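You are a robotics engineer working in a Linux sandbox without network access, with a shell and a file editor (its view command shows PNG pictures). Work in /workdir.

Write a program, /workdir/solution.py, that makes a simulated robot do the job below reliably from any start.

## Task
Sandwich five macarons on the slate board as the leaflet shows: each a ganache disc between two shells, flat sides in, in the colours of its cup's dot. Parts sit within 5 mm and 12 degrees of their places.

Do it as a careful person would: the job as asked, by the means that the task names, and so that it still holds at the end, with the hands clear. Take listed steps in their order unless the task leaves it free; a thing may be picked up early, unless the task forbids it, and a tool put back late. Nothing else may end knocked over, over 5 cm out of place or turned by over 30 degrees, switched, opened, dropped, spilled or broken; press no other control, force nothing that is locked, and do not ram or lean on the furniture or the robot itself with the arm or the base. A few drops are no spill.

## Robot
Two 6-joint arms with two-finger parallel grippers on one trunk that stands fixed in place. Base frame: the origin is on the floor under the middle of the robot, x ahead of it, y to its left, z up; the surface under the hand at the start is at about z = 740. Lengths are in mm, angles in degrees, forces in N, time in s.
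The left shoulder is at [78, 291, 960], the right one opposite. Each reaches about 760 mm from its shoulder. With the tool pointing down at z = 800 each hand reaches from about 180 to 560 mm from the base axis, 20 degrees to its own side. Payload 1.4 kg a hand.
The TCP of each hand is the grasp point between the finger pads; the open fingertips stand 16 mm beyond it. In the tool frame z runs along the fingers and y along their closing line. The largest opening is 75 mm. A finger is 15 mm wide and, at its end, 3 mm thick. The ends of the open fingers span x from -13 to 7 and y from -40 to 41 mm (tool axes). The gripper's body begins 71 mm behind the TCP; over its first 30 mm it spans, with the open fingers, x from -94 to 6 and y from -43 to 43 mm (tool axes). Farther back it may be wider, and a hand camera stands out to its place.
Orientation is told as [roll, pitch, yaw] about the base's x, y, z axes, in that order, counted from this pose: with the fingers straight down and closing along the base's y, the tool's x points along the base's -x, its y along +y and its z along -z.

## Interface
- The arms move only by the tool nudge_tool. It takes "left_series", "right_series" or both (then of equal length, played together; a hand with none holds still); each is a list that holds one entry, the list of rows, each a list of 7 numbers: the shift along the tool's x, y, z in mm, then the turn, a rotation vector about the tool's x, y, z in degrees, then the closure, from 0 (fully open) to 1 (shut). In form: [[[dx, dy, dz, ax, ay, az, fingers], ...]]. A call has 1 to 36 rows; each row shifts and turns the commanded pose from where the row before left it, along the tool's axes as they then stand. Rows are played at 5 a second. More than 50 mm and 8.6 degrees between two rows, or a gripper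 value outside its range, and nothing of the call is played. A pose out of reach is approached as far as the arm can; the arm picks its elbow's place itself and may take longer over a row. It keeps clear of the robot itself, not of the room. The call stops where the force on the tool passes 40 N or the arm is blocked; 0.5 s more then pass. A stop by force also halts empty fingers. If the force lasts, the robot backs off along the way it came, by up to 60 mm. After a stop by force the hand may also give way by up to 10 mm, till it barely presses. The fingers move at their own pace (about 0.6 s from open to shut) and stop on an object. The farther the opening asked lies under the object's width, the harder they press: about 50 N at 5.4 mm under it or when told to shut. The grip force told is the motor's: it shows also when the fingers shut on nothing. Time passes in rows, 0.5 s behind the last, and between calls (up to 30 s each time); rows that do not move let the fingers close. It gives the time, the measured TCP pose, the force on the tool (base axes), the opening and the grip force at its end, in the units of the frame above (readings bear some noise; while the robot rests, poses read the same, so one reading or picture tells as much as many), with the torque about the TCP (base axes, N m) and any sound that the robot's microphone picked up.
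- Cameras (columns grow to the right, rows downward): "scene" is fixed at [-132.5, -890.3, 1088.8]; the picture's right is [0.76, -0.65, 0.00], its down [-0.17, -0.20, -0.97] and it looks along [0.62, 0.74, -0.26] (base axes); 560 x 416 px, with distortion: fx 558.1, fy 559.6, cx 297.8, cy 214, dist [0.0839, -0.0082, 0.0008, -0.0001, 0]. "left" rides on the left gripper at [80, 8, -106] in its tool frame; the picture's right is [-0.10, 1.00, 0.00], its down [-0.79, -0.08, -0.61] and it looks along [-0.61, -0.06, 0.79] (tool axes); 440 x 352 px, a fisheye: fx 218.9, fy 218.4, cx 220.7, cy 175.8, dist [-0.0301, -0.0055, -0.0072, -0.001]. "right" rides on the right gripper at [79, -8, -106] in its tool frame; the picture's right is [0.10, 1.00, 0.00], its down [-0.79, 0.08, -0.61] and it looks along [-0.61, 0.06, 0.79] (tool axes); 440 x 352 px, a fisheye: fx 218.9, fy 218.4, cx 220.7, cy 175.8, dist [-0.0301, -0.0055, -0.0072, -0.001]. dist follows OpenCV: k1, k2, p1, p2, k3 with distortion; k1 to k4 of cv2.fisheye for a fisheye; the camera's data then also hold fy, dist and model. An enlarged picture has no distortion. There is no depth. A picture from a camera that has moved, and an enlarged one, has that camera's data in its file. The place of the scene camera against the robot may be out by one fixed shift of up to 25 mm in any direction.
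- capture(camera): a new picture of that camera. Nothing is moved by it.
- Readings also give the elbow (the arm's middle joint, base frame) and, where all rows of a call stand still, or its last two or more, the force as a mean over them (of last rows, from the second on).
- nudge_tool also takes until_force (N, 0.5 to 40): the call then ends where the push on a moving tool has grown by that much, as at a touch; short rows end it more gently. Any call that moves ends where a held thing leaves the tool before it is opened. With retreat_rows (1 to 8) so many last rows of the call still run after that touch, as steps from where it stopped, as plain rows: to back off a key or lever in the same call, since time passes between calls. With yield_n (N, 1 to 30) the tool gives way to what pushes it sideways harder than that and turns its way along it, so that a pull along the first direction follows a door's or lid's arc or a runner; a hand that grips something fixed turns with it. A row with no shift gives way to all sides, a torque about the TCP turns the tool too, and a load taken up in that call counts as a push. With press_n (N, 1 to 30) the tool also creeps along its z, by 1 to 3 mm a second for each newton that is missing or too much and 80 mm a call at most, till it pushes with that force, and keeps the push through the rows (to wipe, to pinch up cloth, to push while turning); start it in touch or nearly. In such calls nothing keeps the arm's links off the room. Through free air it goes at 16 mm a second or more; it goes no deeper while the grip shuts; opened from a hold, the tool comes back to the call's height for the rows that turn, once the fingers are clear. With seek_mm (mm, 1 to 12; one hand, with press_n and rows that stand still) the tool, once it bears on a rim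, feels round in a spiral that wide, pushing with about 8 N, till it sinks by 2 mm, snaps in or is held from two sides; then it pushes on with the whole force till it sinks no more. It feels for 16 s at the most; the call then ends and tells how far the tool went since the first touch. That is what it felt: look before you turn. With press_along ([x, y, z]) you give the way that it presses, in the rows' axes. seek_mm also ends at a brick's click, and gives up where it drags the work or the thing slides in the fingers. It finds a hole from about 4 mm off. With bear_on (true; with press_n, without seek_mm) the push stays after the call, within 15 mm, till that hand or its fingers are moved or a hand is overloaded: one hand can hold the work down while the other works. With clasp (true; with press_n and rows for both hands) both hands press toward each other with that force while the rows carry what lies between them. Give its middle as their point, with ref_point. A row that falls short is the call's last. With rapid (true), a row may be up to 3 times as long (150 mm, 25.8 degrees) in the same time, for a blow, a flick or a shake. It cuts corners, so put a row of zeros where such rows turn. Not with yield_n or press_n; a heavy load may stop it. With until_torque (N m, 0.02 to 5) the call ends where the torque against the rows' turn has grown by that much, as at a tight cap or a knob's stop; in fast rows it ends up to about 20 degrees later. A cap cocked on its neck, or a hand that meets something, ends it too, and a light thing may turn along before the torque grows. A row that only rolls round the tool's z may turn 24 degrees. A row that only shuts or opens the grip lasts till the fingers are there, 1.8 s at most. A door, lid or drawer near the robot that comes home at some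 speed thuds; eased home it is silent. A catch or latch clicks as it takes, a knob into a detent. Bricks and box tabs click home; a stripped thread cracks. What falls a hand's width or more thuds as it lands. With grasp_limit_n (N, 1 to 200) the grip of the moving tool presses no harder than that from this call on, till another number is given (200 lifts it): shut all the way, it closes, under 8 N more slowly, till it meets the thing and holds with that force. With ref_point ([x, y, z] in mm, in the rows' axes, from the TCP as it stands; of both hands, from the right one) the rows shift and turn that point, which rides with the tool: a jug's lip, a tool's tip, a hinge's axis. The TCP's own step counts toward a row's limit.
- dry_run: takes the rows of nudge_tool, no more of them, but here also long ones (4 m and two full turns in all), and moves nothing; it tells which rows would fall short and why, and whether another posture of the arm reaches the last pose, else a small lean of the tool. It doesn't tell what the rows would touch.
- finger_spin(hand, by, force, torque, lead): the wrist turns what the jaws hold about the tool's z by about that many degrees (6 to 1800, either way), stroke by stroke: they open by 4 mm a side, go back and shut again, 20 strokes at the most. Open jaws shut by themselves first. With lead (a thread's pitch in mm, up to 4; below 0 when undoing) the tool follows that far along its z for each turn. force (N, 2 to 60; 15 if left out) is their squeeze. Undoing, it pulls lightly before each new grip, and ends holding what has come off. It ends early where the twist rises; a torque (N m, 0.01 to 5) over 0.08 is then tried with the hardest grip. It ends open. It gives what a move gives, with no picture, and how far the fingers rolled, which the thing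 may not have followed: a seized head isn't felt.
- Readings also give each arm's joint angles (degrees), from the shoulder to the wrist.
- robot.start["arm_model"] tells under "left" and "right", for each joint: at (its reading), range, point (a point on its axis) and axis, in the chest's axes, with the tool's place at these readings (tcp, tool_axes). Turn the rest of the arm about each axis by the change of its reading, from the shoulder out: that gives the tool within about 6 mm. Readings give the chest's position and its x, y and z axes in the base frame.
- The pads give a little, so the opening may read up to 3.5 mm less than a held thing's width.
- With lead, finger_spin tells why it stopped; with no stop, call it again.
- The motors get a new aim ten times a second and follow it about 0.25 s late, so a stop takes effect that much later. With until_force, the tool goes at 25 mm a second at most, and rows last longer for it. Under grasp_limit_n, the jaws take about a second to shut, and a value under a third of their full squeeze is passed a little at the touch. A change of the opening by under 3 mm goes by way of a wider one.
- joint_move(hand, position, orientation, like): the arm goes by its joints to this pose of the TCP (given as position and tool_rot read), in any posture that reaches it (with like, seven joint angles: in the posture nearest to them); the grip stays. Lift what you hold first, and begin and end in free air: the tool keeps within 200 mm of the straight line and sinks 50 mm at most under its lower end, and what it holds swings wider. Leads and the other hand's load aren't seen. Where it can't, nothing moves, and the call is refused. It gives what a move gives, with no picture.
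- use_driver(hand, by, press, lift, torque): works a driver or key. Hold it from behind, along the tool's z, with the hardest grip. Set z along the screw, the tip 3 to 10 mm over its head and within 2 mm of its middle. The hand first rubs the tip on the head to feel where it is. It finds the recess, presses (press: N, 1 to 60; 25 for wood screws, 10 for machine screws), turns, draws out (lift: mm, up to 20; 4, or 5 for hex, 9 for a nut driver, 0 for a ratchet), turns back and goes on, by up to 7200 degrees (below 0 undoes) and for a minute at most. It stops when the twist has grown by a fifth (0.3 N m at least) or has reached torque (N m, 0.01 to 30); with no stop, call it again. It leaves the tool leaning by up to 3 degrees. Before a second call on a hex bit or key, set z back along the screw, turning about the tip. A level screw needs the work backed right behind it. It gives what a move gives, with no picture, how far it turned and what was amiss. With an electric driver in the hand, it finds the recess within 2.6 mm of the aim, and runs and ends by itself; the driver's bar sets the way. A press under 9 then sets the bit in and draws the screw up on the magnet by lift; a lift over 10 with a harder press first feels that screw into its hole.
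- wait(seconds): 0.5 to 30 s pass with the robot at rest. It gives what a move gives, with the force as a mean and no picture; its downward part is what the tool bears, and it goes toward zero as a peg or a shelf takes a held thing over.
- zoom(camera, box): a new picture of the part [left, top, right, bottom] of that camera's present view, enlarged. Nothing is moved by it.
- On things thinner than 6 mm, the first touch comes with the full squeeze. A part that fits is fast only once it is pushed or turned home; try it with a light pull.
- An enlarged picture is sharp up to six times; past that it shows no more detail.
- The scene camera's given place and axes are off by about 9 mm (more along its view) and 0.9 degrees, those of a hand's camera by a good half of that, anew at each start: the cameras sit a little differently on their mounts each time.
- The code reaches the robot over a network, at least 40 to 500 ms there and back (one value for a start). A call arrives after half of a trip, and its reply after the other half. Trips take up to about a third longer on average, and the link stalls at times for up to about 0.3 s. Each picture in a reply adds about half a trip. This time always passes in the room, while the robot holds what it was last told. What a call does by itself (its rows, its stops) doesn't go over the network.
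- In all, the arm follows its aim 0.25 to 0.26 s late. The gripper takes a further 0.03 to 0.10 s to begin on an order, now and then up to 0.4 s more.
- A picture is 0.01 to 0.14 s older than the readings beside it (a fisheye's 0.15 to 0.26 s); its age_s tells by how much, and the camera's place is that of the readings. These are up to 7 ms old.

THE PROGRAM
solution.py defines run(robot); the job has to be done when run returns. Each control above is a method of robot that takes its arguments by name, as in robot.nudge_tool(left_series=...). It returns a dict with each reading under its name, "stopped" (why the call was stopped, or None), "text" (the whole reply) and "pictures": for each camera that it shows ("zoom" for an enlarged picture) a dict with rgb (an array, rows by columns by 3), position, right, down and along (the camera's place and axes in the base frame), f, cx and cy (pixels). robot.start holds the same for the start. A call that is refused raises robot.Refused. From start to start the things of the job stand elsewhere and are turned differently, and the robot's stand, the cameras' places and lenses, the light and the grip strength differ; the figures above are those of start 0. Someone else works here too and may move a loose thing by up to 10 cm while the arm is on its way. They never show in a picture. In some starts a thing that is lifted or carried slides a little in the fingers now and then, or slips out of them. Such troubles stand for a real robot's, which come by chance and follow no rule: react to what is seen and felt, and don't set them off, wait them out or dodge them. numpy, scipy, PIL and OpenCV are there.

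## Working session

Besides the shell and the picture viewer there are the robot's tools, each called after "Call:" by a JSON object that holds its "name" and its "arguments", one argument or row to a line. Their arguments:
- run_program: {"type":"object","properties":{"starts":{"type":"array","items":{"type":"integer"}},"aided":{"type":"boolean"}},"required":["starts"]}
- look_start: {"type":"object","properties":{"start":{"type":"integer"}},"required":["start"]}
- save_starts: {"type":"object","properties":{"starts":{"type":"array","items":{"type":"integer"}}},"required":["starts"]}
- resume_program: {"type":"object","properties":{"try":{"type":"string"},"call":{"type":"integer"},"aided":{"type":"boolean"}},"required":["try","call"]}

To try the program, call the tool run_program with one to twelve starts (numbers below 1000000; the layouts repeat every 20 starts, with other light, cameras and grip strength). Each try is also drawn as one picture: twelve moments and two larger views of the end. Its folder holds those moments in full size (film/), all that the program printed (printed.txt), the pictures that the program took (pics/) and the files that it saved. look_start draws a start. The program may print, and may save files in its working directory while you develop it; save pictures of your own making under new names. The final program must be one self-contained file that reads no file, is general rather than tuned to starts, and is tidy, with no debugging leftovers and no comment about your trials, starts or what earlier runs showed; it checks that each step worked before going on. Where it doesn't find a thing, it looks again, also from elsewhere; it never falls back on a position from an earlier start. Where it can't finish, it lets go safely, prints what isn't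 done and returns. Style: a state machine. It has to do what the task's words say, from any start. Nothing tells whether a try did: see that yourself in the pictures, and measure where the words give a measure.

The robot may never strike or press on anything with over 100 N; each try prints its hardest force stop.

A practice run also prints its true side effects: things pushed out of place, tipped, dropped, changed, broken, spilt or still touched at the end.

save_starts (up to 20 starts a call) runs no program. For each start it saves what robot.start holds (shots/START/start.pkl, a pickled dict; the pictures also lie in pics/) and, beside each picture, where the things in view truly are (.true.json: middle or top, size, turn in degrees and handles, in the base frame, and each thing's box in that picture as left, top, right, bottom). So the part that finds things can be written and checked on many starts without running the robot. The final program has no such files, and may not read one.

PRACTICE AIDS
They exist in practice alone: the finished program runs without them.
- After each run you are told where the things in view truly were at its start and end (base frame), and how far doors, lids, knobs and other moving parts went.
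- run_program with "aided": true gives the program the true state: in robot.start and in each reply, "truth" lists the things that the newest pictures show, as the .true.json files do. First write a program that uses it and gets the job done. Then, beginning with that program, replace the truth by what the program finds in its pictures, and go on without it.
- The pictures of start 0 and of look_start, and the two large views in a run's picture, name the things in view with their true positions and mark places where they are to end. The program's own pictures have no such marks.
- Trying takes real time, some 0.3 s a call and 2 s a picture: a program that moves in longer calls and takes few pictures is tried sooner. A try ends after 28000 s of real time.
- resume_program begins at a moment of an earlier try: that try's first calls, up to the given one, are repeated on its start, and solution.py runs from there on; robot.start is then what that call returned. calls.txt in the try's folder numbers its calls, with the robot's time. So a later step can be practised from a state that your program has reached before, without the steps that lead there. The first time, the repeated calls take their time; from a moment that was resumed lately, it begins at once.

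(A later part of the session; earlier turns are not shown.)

```bash
cd /workdir && sed -n 1541,2090p solution.py | head -c 29500
```

```text
            for hand in self.hands:
                costs = picks[hand] + self.ratings(hand, part, spot)[0] + onward
                options.append(Transfer(part, hand, PITCHES[costs.argmin()], spot, costs.min()))
        best = min(options, key=lambda option: option.cost)
        return best if np.isfinite(best.cost) else None

    def lookouts(self, place, first):
        """Hands and stances from which to look for something: round its last place first, then everywhere."""
        spots = [at_height(place, HOVER_Z + 50) + [x, y, 0] for x, y in NEARBY_LOOKS]
        spots += [np.array([x, y, HOVER_Z + 70]) + self.scene.leaflet.centre for x, y in TABLE_LOOKS]
        for spot in spots:
            for hand in sorted(self.hands, key=lambda hand: hand is not first):
                yaw, pitch = np.reshape(np.meshgrid([0.0, -30, 30, -60, 60], [10.0, 0, 25]), (2, -1))
                yaw = yaw + bearing(spot - hand.chain.shoulder)
                room, _, bend = self._room(hand, np.tile(spot, (len(yaw), 1)), attitude(yaw, pitch), FULL_OPENING, None)
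                room = np.minimum(room, bend - STEADY_ELBOW)
                if room.max() > 5:
                    best = np.argmax(np.minimum(room, 20))
                    first = hand
                    yield hand, Stance(spot, yaw[best], pitch[best])
                    break

    def _detours(self, start, goal):
        """Lists of points by way of which the fingertips may go: none, beside the slate, or in front of the leaflet."""
        detours, board = [[]], self.scene.board
        for margin in (45, 27):
            sides = [[on_mark(board, np.array([np.clip(off_mark(board, end)[0], -190, 190), y, HOVER_Z]))
                      for end in (start, goal)] for y in (SLATE[0][1] - margin, SLATE[1][1] + margin)]
            first, last = min(sides, key=lambda side: side[0][0])
            detours += [[first], [last], [first, last]]
        x = max(self.scene.leaflet.centre[0] - 140, 315)
        return detours + [[np.array([x, start[1] + share * (goal[1] - start[1]), z]) for share in shares]
                          for z in (HOVER_Z, HOVER_Z + 70)
                          for shares in ([0.5], [0.25], [0.75], [0], [1], [0.25, 0.75], [0, 1])]

    def route(self, hand, goal, carried):
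        """Stances that lead to a goal with room to spare, or else with the most room; None if there is none.

        Short ways come first; with a part in the fingers, those that keep beside the work."""
        start, share, routes = hand.stance(), np.linspace(0, 1, 14)[:, None], []
        for detour in self._detours(start.tip, goal.tip):
            stances = [Stance(tip, 0.7 * bearing(tip - hand.chain.shoulder), 12.0) for tip in detour] + [goal]
            stops = np.array([[*s.tip, s.yaw, s.pitch] for s in [start, *stances]])
            path = np.vstack([p + (q - p) * share for p, q in zip(stops, stops[1:])])
            steps = np.linalg.norm(np.diff(path[:, :3], axis=0), axis=1)
            above_work = steps @ self.scene.is_above_work(path[1:, :3], carried) if hand.closure == 1 else 0
            routes.append((steps.sum() + 40 * len(detour) + 5 * above_work, stances, path))
        best, most = None, -4.0
        for _, stances, path in sorted(routes, key=lambda route: route[0]):
            room, among, _ = self._room(hand, path[:, :3], attitude(path[:, 3], path[:, 4]), hand.opening, carried)
            room = np.minimum(room, 2 * among)
            if room.min() > min(25, room[0] - 2, room[-1] - 2):
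                return stances
            if room.min() > most:
                best, most = stances, room.min()
        return best


# ------------------------------------------------------------- state machine

class State(Enum):
    SURVEY = auto()
    CHOOSE = auto()
    APPROACH = auto()
    STRADDLE = auto()
    SWAP = auto()
    GRASP = auto()
    TURN_OVER = auto()
    CARRY = auto()
    AIM = auto()
    CLOSE_IN = auto()
    SET_DOWN = auto()
    RELEASE = auto()
    CHECK = auto()
    SEEK_PART = auto()
    SEEK_BOARD = auto()
    TURN_BACK = auto()
    INSPECT = auto()
    WIND_UP = auto()
    DONE = auto()


class Job:
    """Each state is a method that does one step, checks it and names the next state."""

    def __init__(self, robot):
        self.robot = robot
        self.right, self.left = Hand(robot, 'right'), Hand(robot, 'left')
        self.scene = Scene()
        self.planner = Planner(self.scene, [self.right, self.left])
        self.hand = None            # the one that is away from its parking place
        self.part = self.transfer = None
        self.yaw = 0.0
        self.grip = None            # the held part's middle from the fingertips, in tool axes
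        self.origin = None          # where the held part lay
        self.tries = Counter()
        self.inspected = set()      # cups
        self.given_up = {}          # cup: why

    def run(self):
        state = State.SURVEY
        while state is not State.DONE:
            try:
                state = getattr(self, state.name.lower())()
            except self.robot.Refused as refusal:
                print(f'The robot refused a call: {refusal}')
                state = State.DONE if state is State.WIND_UP else State.WIND_UP
        self.report()

    def report(self):
        if not self.scene.parts:
            print('Not done: the board and the parts were not found.')
        for part in self.scene.parts:
            if not part.placed:
                print(f'Not done: the {part} is not in its place; {self.given_up.get(part.cup, "the work broke off")}.')

    # -- helpers

    def too_often(self, what, limit):
        """Counts a try at something and tells whether it was one too many."""
        self.tries[what] += 1
        return self.tries[what] > limit

    def give_up(self, part, why):
        self.given_up[part.cup] = f'the {part} {why}'
        return State.CHOOSE

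    def travel(self, goal):
        """Go to a stance by a free way.  If that fails, the planner will shun the stance."""
        route = self.planner.route(self.hand, goal, self.part)
        if route is not None and self.hand.move(route):
            return True
        self.planner.failed.append((self.hand, goal))
        return False

    def take_turn(self, hand):
        """Park the other hand before this one works."""
        if self.hand not in (None, hand):
            self.hand.set_opening(FULL_OPENING)
            if not (self.scene.parts and self.travel(self.hand.park)):
                self.hand.move([self.hand.stance().at(self.hand.park.tip[2]), self.hand.park])
        self.hand = hand

    def rise(self):
        stance = self.hand.stance()
        return stance.tip[2] > HOVER_Z - 5 or self.hand.move([stance.at(HOVER_Z)], pace=0.5)

    def try_otherwise(self, stance, state):
        """Back away from a stance that didn't serve, and shun it from now on."""
        self.planner.failed.append((self.hand, stance))
        self.rise()
        return state

    def holds_part(self):
        return self.hand.closure == 1 and -6 < self.hand.opening - DIAMETER[self.part.kind] < 3

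    def lost_part(self):
        """The fingers are empty; the part lies somewhere below them."""
        self.grip = None
        self.part.note_fall()
        self.part.centre = at_height(self.hand.pose()[0], TRAY_Z + HALF_HEIGHT[self.part.kind])
        self.inspected.clear()
        return State.SEEK_PART

    def goal(self):
        return self.scene.place_of(self.part) if self.transfer.spot is None else self.transfer.spot

    def grasp_stance(self):
        pitch = self.transfer.pitch
        return Stance(grasp_tip(self.part.shape, self.part.centre, self.yaw, pitch), self.yaw, pitch)

    def release_stance(self, above):
        pitch = self.transfer.pitch
        return Stance(self.goal() + above * UP - attitude(self.yaw, pitch) @ self.grip, self.yaw, pitch)

    def held_centre(self):
        tip, rot = self.hand.pose()
        return tip + rot @ self.grip

    def observe(self, close_up=True):
        """Take a picture; gives it, the loose parts that it confirms and whether it confirms the board."""
        view = self.hand.look(close_up)
        if self.grip is not None:
            self.part.centre = self.held_centre()
        return view, *self.scene.observe(self.hand, view)

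    def sight_held(self, view):
        """The held part's sighting; it may have slid in the fingers."""
        view.block_out()
        rot, expected = self.hand.pose()[1], self.held_centre()
        for slide in (0, 5, -5, 10):
            sighting = fit_part(view, self.part.shape, expected + rot @ [-slide, 0, 0], 5)
            if sighting and sighting.share > 0.33 and sighting.agreement > 0.65:
                return replace(sighting, local=sighting.local * HELD_LOOKS)
        return None

    def measure_grip(self, view):
        """Weigh where the part is seen in the fingers against where it was thought to be; gives the sighting."""
        sighting = self.sight_held(view)
        if sighting is not None:
            rot = self.hand.pose()[1]
            weights = sighting.weights @ view.rot.T @ rot
            normal, miss = weights.T @ weights, (sighting.centre(view) - self.held_centre()) @ rot
            self.grip = self.grip + np.linalg.solve(normal + np.diag(1 / GRIP_SPREAD ** 2), normal @ miss)
        return sighting

    # -- states

    def survey(self):
        """Look round with both hands, calibrate them, and find the leaflet, the board and the parts."""
        if self.too_often('survey', 3):
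            return State.WIND_UP
        scene, hands = self.scene, (self.right, self.left)
        elsewhere = (self.tries['survey'] - 1) * np.array([-15.0, 25.0, 15.0])
        scene.cups, scene.parts = [], []
        self.take_turn(self.left)
        self.look_round(self.right, FIRST_LOOKS, elsewhere)
        self.register((0.3, 0.2))
        scene.leaflet = find_leaflet(self.right.model.survey)
        if scene.leaflet is None:
            return State.SURVEY
        shift = elsewhere + (scene.leaflet.centre - NEAR_LEAFLET) * [1, 0.6, 0]
        for hand in hands:
            self.look_round(hand, CLOSE_LOOKS[hand.side], shift)
        things = self.register((0.3, 0.2, 0.15))
        views = self.right.model.survey + self.left.model.survey
        if any(hand.model.fingertips is None for hand in hands) or not scene.read_board(things, views):
            return State.SURVEY
        if len(scene.find_parts(things, scene.parts)) < len(scene.parts) and self.tries['survey'] < 2:
            return State.SURVEY
        for reach in (7, 4, 3):
            for view in views:
                scene.sight(view, reach)
            for hand in hands:
                hand.model.solve((10, 5, 3, 3))
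            scene.adopt_marks()
        scene.leaflet = find_leaflet(self.right.model.survey) or scene.leaflet
        return State.CHOOSE

    def look_round(self, hand, stances, shift):
        self.take_turn(hand)
        model = hand.model
        for numbers in stances:
            stance = stance_of(*numbers)
            hand.move([replace(stance, tip=stance.tip + shift)], rest=2)
            model.survey.append(hand.look())
            if stance.pitch >= 25:
                model.survey.append(hand.look(close_up=True))
        close_ups = [view for view in model.survey if view.fisheye is None]
        model.fingertips = find_fingertips(close_ups, model.mount_pos, model.mount_rot)

    def register(self, slacks):
        """Calibrate both hands roughly from the round things in their pictures; gives those things."""
        views = self.right.model.survey + self.left.model.survey
        for slack in slacks:
            for view in views:
                view.block_out()
            things = gather(views, slack)
            self.right.model.solve()
            self.left.model.solve()
        return things

    def choose(self):
        """Take the easiest part of the lowest open layer, unless one has to be laid aside first."""
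        waiting = [part for part in self.scene.parts if not part.placed and part.cup not in self.given_up]
        if not waiting:
            return State.INSPECT
        layer = [part for part in waiting if part.kind == waiting[0].kind]
        strays = [part for part in waiting if self.scene.wants_free_spot(part, layer)]
        transfers = (list(filter(None, (self.planner.transfer(part, aside=True) for part in strays)))
                     or list(filter(None, (self.planner.turning(part) if part.inverted else self.planner.transfer(part)
                                           for part in layer if part.centre is not None and not part.leans))))
        if not transfers:
            self.part = layer[0]
            if self.part.centre is None:
                return self.give_up(self.part, 'was not found')
            if self.too_often(('reach', self.part), 2):
                return self.give_up(self.part, 'is out of reach')
            return State.SEEK_PART
        transfer = min(transfers, key=lambda t: t.cost + (t.hand is not self.hand) - 2 * (t.part is self.part))
        if self.too_often(transfer.part, 20):
            return self.give_up(transfer.part, 'could not be brought there')
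        self.take_turn(transfer.hand)
        self.part, self.transfer = transfer.part, transfer
        return State.STRADDLE if self.part.leans else State.APPROACH

    def approach(self):
        """Bring the open fingers just over the part, looking at it on the way down."""
        hand, part = self.hand, self.part
        self.yaw = self.planner.best_yaw(hand, part, part.centre, self.transfer.pitch)
        hand.set_opening(DIAMETER[part.kind] + OPEN_BY)
        if self.yaw is None or not self.travel(self.grasp_stance().at(HOVER_Z)):
            return State.CHOOSE
        view, seen, _ = self.observe()
        if part not in seen:
            if self.scene.find_leaning(view, part):
                return State.CHOOSE
            return self.try_otherwise(self.grasp_stance(), State.SEEK_PART)
        if norm(part.centre - self.scene.place_of(part)) < GOOD_WITHIN and not part.inverted:
            return State.CHECK
        if self.scene.shows_side(part):
            part.note_side(view)
            if part.tumbled and (abs(part.flat) > 0.6 or self.too_often(('side', part), 4)):
                part.tumbled = False
                return State.CHOOSE
            if part.tumbled and part.centre[2] < SLATE_Z:
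                return self.try_otherwise(self.grasp_stance(), State.CHOOSE)
        if self.scene.look_alike(part) or self.scene.may_be_upside_down(part):
            return State.SWAP
        if self.scene.note_ledges(view, part):
            return State.CHOOSE
        over = self.grasp_stance().at(part.centre[2] + viewing_height(self.transfer.pitch))
        if not hand.move([over], pace=0.4):
            return self.try_otherwise(over, State.CHOOSE)
        if part not in self.observe()[1]:
            return self.try_otherwise(over, State.SEEK_PART)
        return State.SWAP if self.scene.look_alike(part) else State.GRASP

    def straddle(self):
        """Bring the open fingers just over a part that leans on something, measuring it anew on the way."""
        hand, part = self.hand, self.part
        hand.set_opening(DIAMETER[part.kind] + OPEN_BY)
        for height in (HOVER_Z + 15, HOVER_Z):
            self.yaw = self.planner.best_yaw(hand, part, part.centre, self.transfer.pitch)
            if self.yaw is None or not self.travel(self.grasp_stance().at(height)):
                return State.CHOOSE
            if not self.scene.find_leaning(self.observe()[0], part):
                return self.try_otherwise(self.grasp_stance(), State.SEEK_PART)
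        over = self.grasp_stance().at(part.centre[2] + 8 + viewing_height(self.transfer.pitch))
        if not hand.move([over], pace=0.4):
            return self.try_otherwise(over, State.CHOOSE)
        if not self.scene.find_leaning(self.observe()[0], part):
            return self.try_otherwise(over, State.SEEK_PART)
        return State.GRASP

    def swap(self):
        """The thing has another part's colour, or the wrong side up: the two change roles, or it gets another look.

        A shell that still shows the wrong side after that has to be turned over."""
        part, other = self.part, self.scene.look_alike(self.part)
        self.rise()
        if self.too_often(('swap', part), 7):
            return self.give_up(part, 'lies the wrong side up')
        if other is None and part.shows_wrong_side and self.tries['swap', part] > 2:
            part.inverted = True
            return State.CHOOSE
        other = other or self.scene.twin_of(part)
        if other is None:
            return self.try_otherwise(self.grasp_stance(), State.CHOOSE)
        part.swap_with(other)
        return State.CHOOSE

    def grasp(self):
        """Go down round the part, shut gently and lift it.  A hand whose fingers have slid off goes deeper."""
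        hand, part, stance = self.hand, self.part, self.grasp_stance()
        stance = stance.at(stance.tip[2] - 0.8 * min(self.tries['slid off', hand], 2))
        hand.ease_down(stance.at(stance.tip[2] - LEANING_DEPTH * part.leans))
        miss = hand.pose()[0] - stance.tip
        if norm(miss[:2]) > 3.5 or miss[2] > 3.3:
            return self.try_otherwise(stance, State.CHOOSE)
        hand.grip(0)
        tip, rot = hand.pose()
        if self.holds_part():
            self.rise()
        if not self.holds_part():
            self.tries['slid off', hand] += 1
            hand.grip(DIAMETER[part.kind] + OPEN_BY)
            return self.try_otherwise(stance, State.SEEK_PART)
        if not part.leans and abs(part.centre[2] - HALF_HEIGHT[part.kind] - TRAY_Z) < 1:
            self.scene.free_spots.append(at_height(part.centre, TRAY_Z))
        self.grip, self.origin = (part.centre - tip) @ rot * [1, 0, 1], part.centre
        part.mark = part.tilt = None
        return State.TURN_OVER if self.transfer.turn_over else State.CARRY

    def turn_over(self):
        """Stand the shell on its edge on a free spot and tip it over; the next look at it tells if that worked."""
        hand, part, pitch = self.hand, self.part, TURNING_PITCHES[1]
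        yaw = self.planner.best_yaw(hand, part, self.transfer.spot + 15 * UP, pitch)
        if yaw is None:
            return State.TURN_BACK
        middle = at_height(self.transfer.spot, TRAY_Z + DIAMETER[part.kind] / 2) - TURNING_WAY * heading(yaw)
        standing = Stance(middle - attitude(yaw, pitch) @ self.grip, yaw, pitch)
        for stance in (standing.at(HOVER_Z + 10), standing.at(standing.tip[2] + 15)):
            arrived = self.travel(stance)
            if not self.holds_part():
                return self.lost_part()
            if not arrived:
                return State.TURN_BACK
            self.observe(close_up=False)
        hand.ease_down(standing, heights=(0,))
        hand.drag(TURNING_WAY * heading(yaw), TURNING_FORCES[self.tries['turn', part] % len(TURNING_FORCES)])
        self.tries['turn', part] += 1
        hand.grip(DIAMETER[part.kind] + OPEN_BY)
        return self.lost_part()

    def carry(self):
        """Bring the part over its goal."""
        self.rise()
        self.yaw = self.planner.best_yaw(self.hand, self.part, self.goal(), self.transfer.pitch)
        arrived = self.holds_part() and self.yaw is not None and self.travel(self.release_stance(0).at(HOVER_Z))
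        if not self.holds_part():
            return self.lost_part()
        if not arrived:
            return State.TURN_BACK if self.yaw is None or self.too_often(('carry', self.part), 3) else State.CARRY
        return State.AIM

    def aim(self):
        """See the goal, what already lies there, and the part in the fingers."""
        view, _, board_seen = self.observe()
        if self.transfer.spot is None:
            if not board_seen:
                return State.SEEK_BOARD
            stack = self.part.cup.stack
            if stack and not self.scene.lies_right(view, stack[-1]) and not self.too_often(('below', self.part), 2):
                below = stack.pop()
                below.put_at(below.centre)
                return State.TURN_BACK
        self.measure_grip(view)
        return State.CLOSE_IN

    def close_in(self):
        """Bring the part just over its goal, and see both once more."""
        over = self.release_stance(viewing_height(self.transfer.pitch))
        arrived = self.hand.move([over], pace=0.4)
        if not self.holds_part():
            return self.lost_part()
        if not arrived:
            return self.try_otherwise(over, State.TURN_BACK if self.too_often(('carry', self.part), 3) else State.CARRY)
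        view, _, board_seen = self.observe()
        self.measure_grip(view)
        return State.SET_DOWN if board_seen or self.transfer.spot is not None else State.SEEK_BOARD

    def set_down(self):
        """Lower the part onto its goal and see whether it is in the right place; if not, lift it a little."""
        hand, part = self.hand, self.part
        hand.ease_down(self.release_stance(0), SET_HEIGHTS[part.kind])
        if not self.holds_part():
            return self.lost_part()
        view = self.observe()[0]
        sighting, centre, goal = self.measure_grip(view), self.held_centre(), self.goal()
        tip, rot = hand.pose()
        if sighting is not None:
            centre = sighting.centre_at(view, goal[2] if part.kind == 'ganache' else max(goal[2], centre[2]))[0]
        part.centre = at_height(centre, goal[2])
        if self.transfer.spot is not None or gap(centre, goal) < AIM_WITHIN or self.too_often(('set', part), 2):
            return State.RELEASE
        self.grip = (centre - tip) @ rot
        hand.move([hand.stance().at(tip[2] + 14)], pace=0.4)
        return State.CLOSE_IN

    def release(self):
        """Open and lift the empty fingers."""
        self.hand.grip(DIAMETER[self.part.kind] + 10)
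        self.grip = None
        self.part.put_at(self.part.centre)
        self.rise()
        return State.CHECK

    def check(self):
        """See that the part lies where it should; if not, it counts as loose again."""
        part = self.part
        view, seen, board_seen = self.observe()
        if part not in seen:
            return State.SEEK_PART
        if self.transfer.spot is not None:
            return State.CHOOSE
        if not board_seen:
            return State.SEEK_BOARD
        if part.kind == 'lower':
            part.note_side(view)
            if part.shows_wrong_side:
                return State.SWAP
        off = gap(part.centre, self.scene.place_of(part))
        if off < GOOD_WITHIN or off < ALLOWED and self.too_often(('mend', part), 2):
            part.mark, part.tumbled = None, False
            part.cup.stack.append(part)
        return State.CHOOSE

    def seek_part(self):
        """Look for a part from one place after another, till it is seen where the fingers can take it."""
        scene, part = self.scene, self.part
        self.rise()
        self.hand.set_opening(FULL_OPENING)
        for hand, stance in self.planner.lookouts(part.centre, self.hand):
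            self.take_turn(hand)
            self.travel(stance)
            view, seen, board_seen = self.observe(close_up=False)
            if not board_seen:
                scene.find_board(view)
            if ((part in seen or scene.find_strays(view, seen, part)) and self.planner.can_take(part)
                    or scene.find_leaning(view, part) and self.planner.can_take(part)):
                return State.CHOOSE
        return self.give_up(part, 'is out of sight or out of reach')

    def seek_board(self):
        """Look for the board, which isn't where it was thought to be."""
        hand, holding = self.hand, self.grip is not None
        self.rise()
        if not self.too_often(('board', self.part), 4):
            for other, stance in self.planner.lookouts(self.scene.place_of(self.part), hand):
                if holding and other is not hand:
                    continue
                self.take_turn(other)
                self.travel(replace(stance, pitch=self.transfer.pitch) if holding else stance)
                if holding and not self.holds_part():
                    return self.lost_part()
                if self.scene.find_board(other.look()):
                    return State.CARRY if holding else State.SEEK_PART
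        self.give_up(self.part, 'could not be aimed at its cup')
        return State.TURN_BACK if holding else State.CHOOSE

    def turn_back(self):
        """The goal can't be had with this hold: bring the part to a free spot, or else back to where it lay."""
        if self.too_often(('back', self.part), 4):
            return State.WIND_UP
        spot = self.planner.resting_spot(self.hand, self.part, self.transfer.pitch)
        self.transfer.spot = self.origin if spot is None else spot
        self.tries['carry', self.part] = 0
        return State.CARRY

    def inspect(self):
        """Look once more at the top of every stack."""
        cup = next((cup for cup in self.scene.cups if cup not in self.inspected and cup not in self.given_up), None)
        if cup is None:
            return State.WIND_UP
        self.inspected.add(cup)
        transfer = self.planner.transfer(cup.stack[-1])
        if transfer is None:
            return State.INSPECT
        self.take_turn(transfer.hand)
        self.part, self.transfer = transfer.part, replace(transfer, spot=None)
        self.yaw = self.planner.best_yaw(self.hand, self.part, self.part.centre, transfer.pitch)
        if not self.travel(self.grasp_stance().at(HOVER_Z + 15)):
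            return State.INSPECT
        cup.stack.pop().put_at(self.part.centre)
        return State.CHECK

    def wind_up(self):
        """Put down what is still held, and park."""
        if self.grip is not None and self.holds_part():
            self.hand.ease_down(self.hand.stance().at(TABLE_Z))
            self.hand.grip(DIAMETER[self.part.kind] + 10)
        if self.hand is not None:
            self.rise()
            self.take_turn(None)
        return State.DONE


def run(robot):
    Job(robot).run()
```

```bash
cd /workdir && cat build.py replay.py; ls src runs; ls runs/* | tail -40; grep -n "#dbg" src/*.py | head -40
```

```text
import glob,sys
src=''.join(open(f).read() for f in sorted(glob.glob('/workdir/src/*.py')))
if len(sys.argv)>1 and sys.argv[1]=='final':
    src=''.join(l for l in src.splitlines(True) if not l.rstrip().endswith('#dbg'))
else:
    src+=''.join(open(f).read() for f in sys.argv[1:])+open('/workdir/harness.py').read()
compile(src,'solution.py','exec'); open('/workdir/solution.py','w').write(src); print(len(src.splitlines()),'lines')
# replays a recorded run with the code that made it, and stores its views with what was known and true
from lib import *
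import os
if os.environ.get('X'): exec(open(os.environ['X']).read())
import lib
class Replay:
    class Refused(Exception): pass
    def __init__(s,R): s.R=R; s.start=R[0][2]; s.n=0
    def __getattr__(s,name):
        def call(**kw):
            s.n+=1; assert s.R[s.n][0]==name,(s.n,name,s.R[s.n][0]); return s.R[s.n][2]
        return call
for run in sys.argv[1:]:
    R=records(run); rob=Replay(R); job=Job(rob); out=[]
    look=Hand.look
    def spy(h,close_up=False):
        v=look(h,close_up); sc=job.scene
        out.append(dict(n=rob.n,view=v,side=h.side,truth=R[rob.n][2].get('truth'),caller=[f.name for f in __import__('traceback').extract_stack()][-3],
            parts=[(p.kind,p.name,None if p.centre is None else p.centre.copy(),p.placed) for p in sc.parts],board=sc.board and (sc.board.centre,sc.board.yaw),
            target=job.transfer and sc.parts.index(job.part),grip=job.grip,pose=h.pose()))
        return v
    Hand.look=spy
    try: job.run()
    except Exception as e: print('diverged',repr(e))
    Hand.look=look
    for o in out:
        v=o.pop('view'); o['v']=dict(v.__dict__,rgb=v.rgb.astype(np.uint8),sightings=[],cover=None)
    pickle.dump(out,open(f'ds/{run}.pkl','wb')); print(run,len(out),rob.n,len(R))
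runs:
002_start6
003_start0
004_start1
004_start4
005_start7
006_start1
007_start13
008_start0
008_start13
008_start15
008_start3
008_start6
008_start8
009_start0
009_start13
009_start6
009_start8
010_start0
010_start6
011_start13
012_start0
012_start13
012_start15
012_start3
012_start6
012_start8
013_start15
014_start15
015_start1
015_start12
015_start14
015_start17
015_start2
015_start20
015_start23
015_start26
015_start28
015_start33
015_start35
015_start9
016_start10
016_start11
016_start14
016_start16
016_start18
016_start19
016_start20
016_start28
016_start33
016_start4
016_start5
016_start7
017_start0
017_start11
017_start13
017_start3
017_start6
017_start8
018_start40
018_start43
018_start46
018_start48
018_start49
018_start51
018_start52
018_start53
018_start54
018_start55
018_start56
018_start8
019_start49
020_start21
020_start22
020_start24
020_start25
020_start27
020_start29
021_start100
021_start101
021_start102
021_start103
021_start104
021_start105
021_start106
021_start107
021_start108
021_start109
021_start110
021_start111
022_start104
023_start122
023_start124
023_start125
023_start131
023_start132
023_start133
023_start134
023_start135
023_start138
023_start139
024_start200
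024_start201
024_start202
024_start203
024_start204
024_start205
024_start206
024_start207
024_start208
024_start209
024_start210
024_start211
025_start201
025_start203
025_start209
026_start125
026_start201
028_start109
028_start125
028_start132
028_start135
028_start201
028_start202
028_start203
028_start209
028_start212
028_start213
028_start214
028_start215
029_start212
030_start201
030_start212
031_start201
031_start221
032_start220
032_start222
032_start223
032_start226
032_start227
032_start228
033_start223
033_start226
033_start227
033_start229
033_start232
033_start233
033_start234
033_start235
034_start222
034_start226
034_start227
034_start233
035_start300
035_start301
035_start302
035_start303
035_start304
035_start305
035_start306
035_start307
035_start308
035_start309
035_start310
035_start311
036_start312
036_start313
036_start314
036_start315
036_start316
036_start317
036_start318
036_start319
036_start323
036_start329
036_start334
036_start335
037_start335
038_start342
038_start343
038_start344
038_start346
038_start348
038_start349
038_start352
038_start353
038_start354
038_start355
038_start357
038_start358

src:
a_head.py
b_geom.py
c_vision.py
d_calib.py
e_hand.py
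f_scene.py
g_plan.py
h_job.py

runs/038_start353:
calls.txt
film
film.png
pics
printed.txt
solution.py

runs/038_start354:
calls.txt
film
film.png
pics
printed.txt
solution.py

runs/038_start355:
calls.txt
film
film.png
pics
printed.txt
solution.py

runs/038_start357:
calls.txt
film
film.png
pics
printed.txt
solution.py

runs/038_start358:
calls.txt
film
film.png
pics
printed.txt
solution.py
src/e_hand.py:69:            dbg(' move', self.side[0], len(rows), options, 't', reply['clock'], 'F', reply[f'{self.side}_wrist_force'], 'w', self.opening, reply[f'{self.side}_grasp_force'], reply['stopped'] or '', [k for k in reply if 'reach' in k] or '')  #dbg
src/e_hand.py:102:        dbg('   to', stance.tip, round(stance.yaw), round(stance.pitch), 'miss', self.pose()[0] - stance.tip)  #dbg
src/f_scene.py:161:            second = score[:, np.abs(np.arange(len(xs)) - column) > 10].max()  #dbg
src/f_scene.py:162:    dbg('leaflet', best[1] and ('%.2f %.2f' % (best[0], second), best[1].centre, best[1].yaw))  #dbg
src/f_scene.py:378:            if part in wanted: dbg('  find', part, disc.centre_at(749), '%.2f %.2f' % (costs[row, column], disc.flat))  #dbg
src/f_scene.py:406:            dbg('  leaning', patch, sighting and (sighting.centre(view), sighting.tilt, '%.2f %.2f' % (sighting.share, sighting.agreement), looks_like(sighting.colour, part.name)), true_pose(part))  #dbg
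src/f_scene.py:432:        dbg('  below', sighting and sighting.centre_at(view, place[2])[0] - place, true_offset(part))  #dbg
src/f_scene.py:454:        dbg('  obs', ['%s %.1f' % (p.name[:3] + p.kind[0], p.flat) for p in seen], len(places), 'drift', view.drift[3:], 'z', np.array([s.centre(view)[2] - s.spot[2] for s, _ in places]))  #dbg
src/f_scene.py:463:        dbg('  board', len(fits), 'of', len(pairs), misses.mean(0), misses.std(0))  #dbg
src/h_job.py:47:            dbg('==', state.name, self.part and str(self.part))  #dbg
src/h_job.py:139:                dbg('  held', self.grip, 'miss', rot.T @ (sighting.centre(view) - expected), '%.2f %.2f' % (sighting.share, sighting.agreement), slide)  #dbg
src/h_job.py:141:        dbg('  held: not seen')  #dbg
src/h_job.py:185:        dbg([(c.shell, c.ganache) for c in scene.cups], scene.board, [h.model.flaws for h in hands])  #dbg
src/h_job.py:229:        dbg('  plan', transfer.part, transfer.hand.side, transfer.pitch, transfer.spot, transfer.cost)  #dbg
src/h_job.py:252:            dbg('  side', part.flat)  #dbg
src/h_job.py:261:            dbg('  ledge', self.scene.ledge_distance(part.centre))  #dbg
src/h_job.py:395:        dbg('  rests', centre - goal, 'by grip', self.held_centre() - goal, true_offset(part))  #dbg
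src/h_job.py:426:        dbg('  check', part.centre - self.scene.place_of(part), part.flat, true_offset(part))  #dbg
```

```bash
cd /workdir && cat meas.py bias.py; head -30 m038.txt; cat sheet2.py
```

```text
import numpy as np,sys
# start: board x y yaw | 15 (x y) pairs, '- -' when hidden
for line in open(sys.argv[1]):
    if not line.strip(): continue
    t=line.replace('|',' ').split(); s=t[0]; bx,by,a=map(float,t[1:4]); v=t[4:]
    P=np.array([[np.nan if x=='-' else float(x) for x in v[2*i:2*i+2]] for i in range(15)])
    best=None
    for da in np.arange(-0.5,0.51,0.1):
        r=np.radians(a+da); ex=np.array([np.cos(r),np.sin(r)]); ey=np.array([-np.sin(r),np.cos(r)])
        G=np.array([[bx,by]+ex*66*(i//3-2)+ey*13.5 for i in range(15)])
        e=np.linalg.norm(P-G,axis=1); c=np.sum(e[::3]**2)
        if best is None or c<best[0]: best=c,e
    e=best[1]; print(s,'max %.1f'%np.nanmax(e),' l %.1f g %.1f u %.1f'%tuple(np.nanmax(e[k::3]) for k in range(3)), 'hidden',int(np.isnan(e).sum()))
import numpy as np,sys
E=[]
for fn in sys.argv[1:]:
  for line in open(fn):
    t=line.replace('|',' ').split(); s=t[0]; bx,by,a=map(float,t[1:4]); v=t[4:]
    P=np.array([[np.nan if x=='-' else float(x) for x in v[2*i:2*i+2]] for i in range(15)])
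    best=None
    for da in np.arange(-0.5,0.51,0.1):
        r=np.radians(a+da); ex=np.array([np.cos(r),np.sin(r)]); ey=np.array([-np.sin(r),np.cos(r)])
        G=np.array([[bx,by]+ex*66*(i//3-2)+ey*13.5 for i in range(15)])
        c=np.sum((P-G)[::3]**2)
        if best is None or c<best[0]: best=c,P-G
    E.append(best[1])
E=np.array(E); np.set_printoptions(precision=1,suppress=True)
for i,n in enumerate('green choc greenU yellow mango yellowU purple vanilla purpleU brown caramel brownU blue rasp blueU'.split()):
    print('%8s'%n,np.nanmean(E[:,i],0),np.nanstd(E[:,i],0),'rms %.1f'%np.sqrt(np.nanmean((E[:,i]**2).sum(1))))
342 472 -213 -85 | 474 -80 474 -80 475 -80 480 -146 479 -146 481 -146 485 -211 487 -211 486 -212 491 -277 491 -277 491 -277 497 -343 495 -343 499 -344
343 432 -184 83 | 404 -314 404 -314 404 -314 412 -248 412 -249 411 -248 419 -182 420 -182 419 -182 427 -117 426 -115 425 -116 434 -51 436 -50 434 -53
344 379 -137 -83 | 374 -4 376 -5 373 -5 383 -70 384 -71 382 -70 392 -135 394 -136 390 -136 400 -201 402 -199 400 -203 409 -267 409 -267 407 -268
346 322 -170 106 | 347 -300 348 -300 345 -300 328 -237 329 -235 329 -237 310 -173 311 -173 311 -172 292 -110 291 -109 290 -111 273 -46 273 -46 272 -48
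348 312 -147 -71 | 282 -18 283 -17 283 -17 303 -81 304 -81 303 -80 325 -143 326 -142 324 -143 345 -206 345 -205 346 -208 366 -268 366 -269 366 -268
349 433 -241 -106 | 481 -117 483 -115 482 -118 464 -181 464 -182 465 -180 446 -244 449 -243 447 -243 428 -308 428 -308 428 -309 410 -371 411 -371 410 -373
352 367 -222 -87 | 373 -89 373 -89 374 -90 377 -155 377 -155 379 -155 381 -221 - - 380 -221 384 -287 385 -286 384 -286 388 -352 388 -353 388 -352
353 339 -118 -87 | 345 14 347 16 345 15 349 -51 350 -51 349 -51 352 -117 354 -117 351 -116 355 -184 357 -188 354 -182 359 -249 360 -250 359 -251
354 451 -194 -79 | 438 -62 439 -62 439 -62 451 -127 451 -128 451 -127 464 -192 466 -191 465 -192 477 -256 477 -256 477 -256 490 -321 490 -322 490 -323
355 475 -255 -91 | 490 -123 491 -122 490 -123 489 -189 489 -189 488 -190 488 -255 490 -254 488 -255 487 -321 486 -321 488 -319 485 -387 485 -387 484 -386
357 477 -234 -99 | 509 -105 509 -105 508 -105 500 -171 499 -171 499 -170 489 -236 491 -236 490 -237 480 -301 479 -301 479 -302 469 -366 469 -367 469 -365
358 339 -207 -83 | 335 -74 335 -75 336 -76 344 -140 343 -141 344 -142 351 -206 354 -205 351 -207 360 -271 360 -271 359 -272 368 -336 365 -336 366 -338
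import sys,glob,os,re
from PIL import Image,ImageDraw
# rows: two pictures before each late wide picture, that picture, and two after
rows=[]
for run in sys.argv[2:]:
    fs=sorted(glob.glob(f'runs/{run}/pics/*.png')); fs=[f for f in fs if not os.path.basename(f).startswith('000')]
    wide=[i for i,f in enumerate(fs) if 'zoom' not in f]
    skip=30 if '314' in run else 15
    last=-9
    for i in wide[skip:]:
        if i-last>1: rows.append((run,fs[i-2:i+3]))
        last=i
print(len(rows))
W,H=260,208
for p in range(0,len(rows),6):
    part=rows[p:p+6]
    im=Image.new('RGB',(W*5,H*len(part)))
    for r,(run,fs) in enumerate(part):
        for c,f in enumerate(fs):
            t=Image.open(f).convert('RGB').resize((W,H),Image.LANCZOS); ImageDraw.Draw(t).text((3,3),run[-3:]+' '+os.path.basename(f)[:3],fill=(255,0,0))
            im.paste(t,(W*c,H*r))
    im.save(f'{sys.argv[1]}{p//6}.png')
```

View /workdir/v/s353.png

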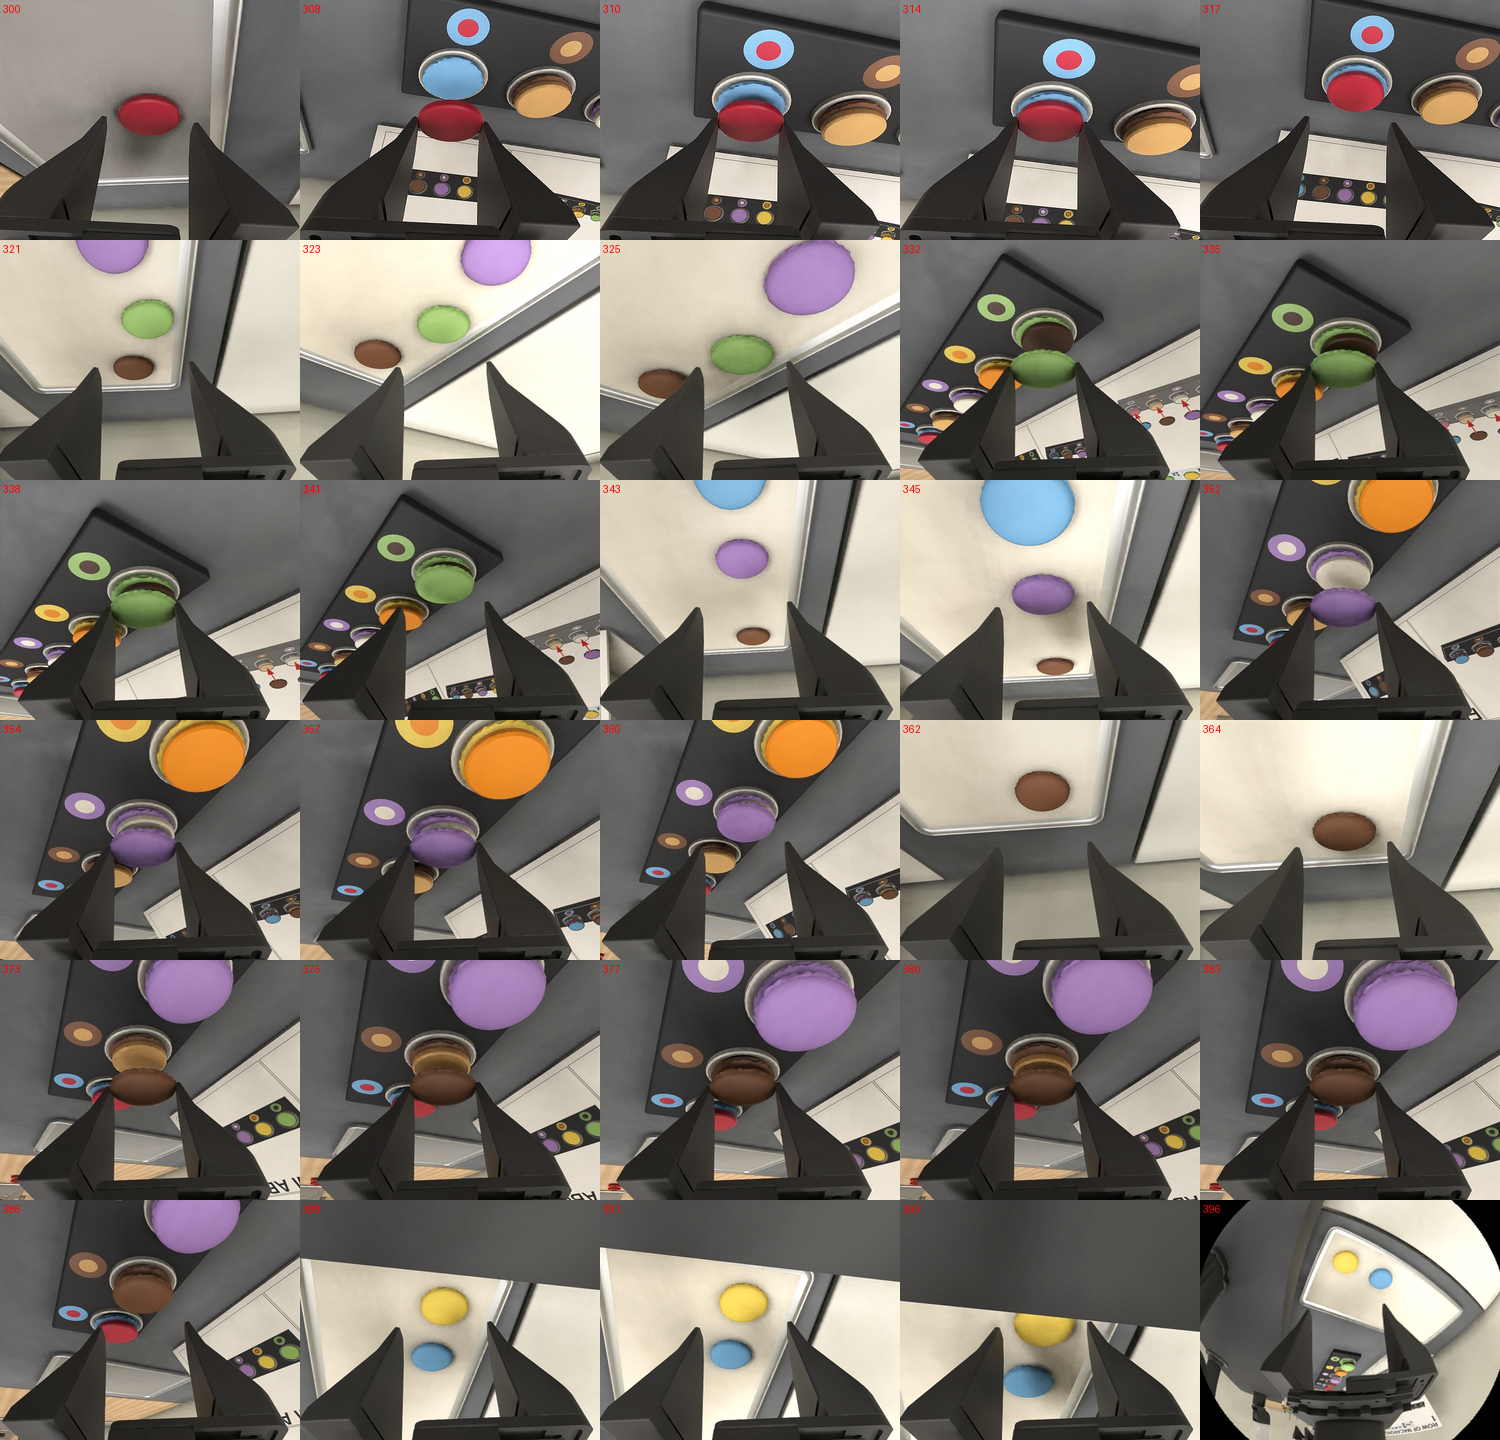

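```bash
cd /workdir && sed -n '370,388p' runs/038_start353/calls.txt | cut -c1-260; echo; cat runs/038_start353/printed.txt | head; python3 - <<'E'
import glob,re,collections
# count retries: pattern zoom, until_force moves, zoom, plain move, plain move, zoom
for run in sorted(glob.glob('runs/03[568]_*')):
    L=open(run+'/calls.txt').read().splitlines()
    print(run,len(L),L[-1][:60])
E
```

```text
370 651.6 s nudge_tool
371 652.0 s zoom
372 653.7 s nudge_tool
373 655.0 s nudge_tool
374 655.3 s zoom
375 657.2 s nudge_tool
376 658.7 s nudge_tool
377 659.0 s zoom
378 660.6 s nudge_tool
379 661.9 s nudge_tool
380 662.3 s zoom
381 663.8 s nudge_tool
382 665.5 s nudge_tool
383 665.8 s zoom
384 672.7 s nudge_tool
385 677.0 s nudge_tool
386 677.4 s zoom
387 679.1 s nudge_tool
388 679.4 s zoom

runs/035_start300 461 461 783.7 s nudge_tool
runs/035_start301 445 445 710.6 s nudge_tool
runs/035_start302 464 464 696.0 s nudge_tool
runs/035_start303 503 503 779.9 s nudge_tool
runs/035_start304 414 414 622.4 s nudge_tool
runs/035_start305 435 435 705.6 s nudge_tool
runs/035_start306 411 411 678.2 s nudge_tool
runs/035_start307 433 433 606.2 s nudge_tool
runs/035_start308 373 373 527.8 s nudge_tool
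runs/035_start309 524 524 811.9 s nudge_tool
runs/035_start310 451 451 692.2 s nudge_tool
runs/035_start311 475 475 639.3 s nudge_tool
runs/036_start312 477 477 680.4 s nudge_tool
runs/036_start313 558 558 905.2 s nudge_tool
runs/036_start314 533 533 826.7 s nudge_tool
runs/036_start315 509 509 728.0 s nudge_tool
runs/036_start316 386 386 673.9 s nudge_tool
runs/036_start317 475 475 704.0 s nudge_tool
runs/036_start318 447 447 708.7 s nudge_tool
runs/036_start319 420 420 595.2 s nudge_tool
runs/036_start323 485 485 993.4 s nudge_tool
runs/036_start329 559 559 900.1 s nudge_tool
runs/036_start334 509 509 789.2 s nudge_tool
runs/036_start335 490 490 843.9 s nudge_tool
runs/038_start342 421 421 705.5 s nudge_tool
runs/038_start343 515 515 947.9 s nudge_tool
runs/038_start344 416 416 685.6 s nudge_tool
runs/038_start346 449 449 781.0 s nudge_tool
runs/038_start348 405 405 584.8 s nudge_tool
runs/038_start349 541 541 967.8 s nudge_tool
runs/038_start352 439 439 644.1 s nudge_tool
runs/038_start353 475 475 812.5 s nudge_tool
runs/038_start354 484 484 777.7 s nudge_tool
runs/038_start355 481 481 829.7 s nudge_tool
runs/038_start357 454 454 813.6 s nudge_tool
runs/038_start358 419 419 725.6 s nudge_tool
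```

```bash
cd /workdir && cat harness.py; cat lib.py | head -60; grep -n "def set_down" -A22 src/h_job.py; grep -n "def aim" -A16 src/h_job.py
```

```text
# ---- development harness
import pickle as _pickle, time as _time, traceback as _tb
np.set_printoptions(suppress=True, linewidth=200, precision=1)
_LOG = open('log.txt', 'w'); _REC = []
def dbg(*a):
    print(*a, file=_LOG); _LOG.flush()
class Recorder:
    def __init__(s, robot):
        s.robot, s.start, s.Refused = robot, robot.start, robot.Refused
        s.f = open('rec.pkl', 'wb'); _pickle.dump(('start', {}, robot.start), s.f); s.n = 0
    def __getattr__(s, name):
        def call(**kw):
            r = getattr(s.robot, name)(**kw); s.n += 1
            _pickle.dump((name, kw, r), s.f); s.f.flush()
            if r.get('pictures'):
                dbg(' pic', s.n, name, kw.get('camera'))
                TRUTH[:] = r.get('truth') or []
            return r
        return call
TRUTH = []
def true_offset(part):
    B = [t for t in TRUTH if 'slate' in t['name']]
    if not B: return ''
    place = on_mark(Mark(at_height(B[0]['centre'], 0), B[0]['yaw']), np.array([part.cup.offset, 13.5, STACK_Z[part.kind]]))
    T = sorted((t for t in TRUTH if t['name'].startswith(part.name)), key=lambda t: norm(t['centre'] - place))
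    return 'TRUE', T and (T[0]['centre'] - place, T[0]['tilt'])
def true_pose(part):
    T = sorted((t for t in TRUTH if t['name'].startswith(part.name)), key=lambda t: gap(t['centre'], part.centre))
    return 'TRUE', T and (T[0]['centre'], T[0]['tilt'])
_run = run
def run(robot):
    t0 = _time.time(); c0 = _time.process_time()
    try:
        _run(Recorder(robot))
    except Exception:
        dbg(_tb.format_exc()); print(_tb.format_exc()[-600:])
    dbg('real', _time.time() - t0, 'cpu', _time.process_time() - c0, 'ended', _time.ctime())
import pickle,glob,sys,json,time
exec(''.join(open(f).read() for f in sorted(glob.glob('/workdir/src/*.py'))))
from mont import mont
np.set_printoptions(suppress=True,linewidth=200,precision=2)
def raw_view(pic,side,R=None,p=None,opening=75.):
    v=View(pic,None,opening,1); Rc=Rotation.from_matrix(np.array([pic['right'],pic['down'],pic['along']]).T).as_matrix()
    v.rot=Rc if R is None else R; v.pos=np.array(pic['position']) if p is None else p
    s=1 if side=='left' else -1
    Rm=Rotation.from_matrix(np.array([[-0.098*s,0.995,0],[-0.787,-0.078*s,-0.612],[-0.609,-0.06*s,0.791]]).T).as_matrix()
    Rt=v.rot@Rm.T; pt=v.pos-Rt@CAMERA_MOUNT[side]; v.Rm=Rm
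    v.gripper=[pt+((c+[0,opening/2,0])*[1,sg,1])@Rt.T for c in FINGER_ENDS for sg in(1,-1)]+[pt+GRIPPER_BODY@Rt.T]
    v.block_out(); return v
def dbg(*a):
    if VERBOSE: print(*a)
VERBOSE=False
TRUTH=[]
def records(run):
    f=open(f'/workdir/runs/{run}/rec.pkl','rb'); o=[]
    while True:
        try: o.append(pickle.load(f))
        except EOFError: return o
class Stub:
    class Refused(Exception): pass
    def __init__(s,start): s.start=start
def start_of(n): return pickle.load(open(f'/workdir/shots/{n}/start.pkl','rb'))
def true_offset(p): return ''
class Replay:
    class Refused(Exception): pass
    def __init__(s,R): s.R=R; s.start=R[0][2]; s.n=0
    def __getattr__(s,name):
        def call(**kw):
            s.n+=1; assert s.R[s.n][0]==name,(s.n,name,s.R[s.n][0]); return s.R[s.n][2]
        return call
import os
def load_pic(f):
    d=json.load(open(f[:-4]+'.json')); d={k:(np.array(v) if isinstance(v,list) else v) for k,v in d.items()}
    d['rgb']=cv2.imread(f)[...,::-1].copy(); return d
class PicReplay:
    """replays only the pictures of a run; moves report nothing new"""
    class Refused(Exception): pass
    def __init__(s,run,start):
        s.start=start; s.files=[f for f in sorted(glob.glob(f'/workdir/runs/{run}/pics/*.png')) if not os.path.basename(f).startswith('000')]; s.n=0
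    def nudge_tool(s,**kw): return {**{k:v for k,v in s.start.items() if k!='pictures'},'stopped':None}
    def _next(s,key):
        f=s.files[s.n]; s.n+=1; assert f.endswith(key+'.png'),(f,key); return {'pictures':{key:load_pic(f)}}
    def capture(s,camera): return s._next(camera)
    def zoom(s,camera,box): return s._next('zoom')
def surveyed(run):
    """a Job after the survey of a recorded run"""
    R=records(run); job=Job(Replay(R)); st=State.SURVEY
    while st is State.SURVEY: st=job.survey()
    return job,R
def true_pose(p): return ''
384:    def set_down(self):
385-        """Lower the part onto its goal and see whether it is in the right place; if not, lift it a little."""
386-        hand, part = self.hand, self.part
387-        hand.ease_down(self.release_stance(0), SET_HEIGHTS[part.kind])
388-        if not self.holds_part():
389-            return self.lost_part()
390-        view = self.observe()[0]
391-        sighting, centre, goal = self.measure_grip(view), self.held_centre(), self.goal()
392-        tip, rot = hand.pose()
393-        if sighting is not None:
394-            centre = sighting.centre_at(view, goal[2] if part.kind == 'ganache' else max(goal[2], centre[2]))[0]
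395-        dbg('  rests', centre - goal, 'by grip', self.held_centre() - goal, true_offset(part))  #dbg
396-        part.centre = at_height(centre, goal[2])
397-        if self.transfer.spot is not None or gap(centre, goal) < AIM_WITHIN or self.too_often(('set', part), 2):
398-            return State.RELEASE
399-        self.grip = (centre - tip) @ rot
400-        hand.move([hand.stance().at(tip[2] + 14)], pace=0.4)
401-        return State.CLOSE_IN
402-
403-    def release(self):
404-        """Open and lift the empty fingers."""
405-        self.hand.grip(DIAMETER[self.part.kind] + 10)
406-        self.grip = None
358:    def aim(self):
359-        """See the goal, what already lies there, and the part in the fingers."""
360-        view, _, board_seen = self.observe()
361-        if self.transfer.spot is None:
362-            if not board_seen:
363-                return State.SEEK_BOARD
364-            stack = self.part.cup.stack
365-            if stack and not self.scene.lies_right(view, stack[-1]) and not self.too_often(('below', self.part), 2):
366-                below = stack.pop()
367-                below.put_at(below.centre)
368-                return State.TURN_BACK
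369-        self.measure_grip(view)
370-        return State.CLOSE_IN
371-
372-    def close_in(self):
373-        """Bring the part just over its goal, and see both once more."""
374-        over = self.release_stance(viewing_height(self.transfer.pitch))
```

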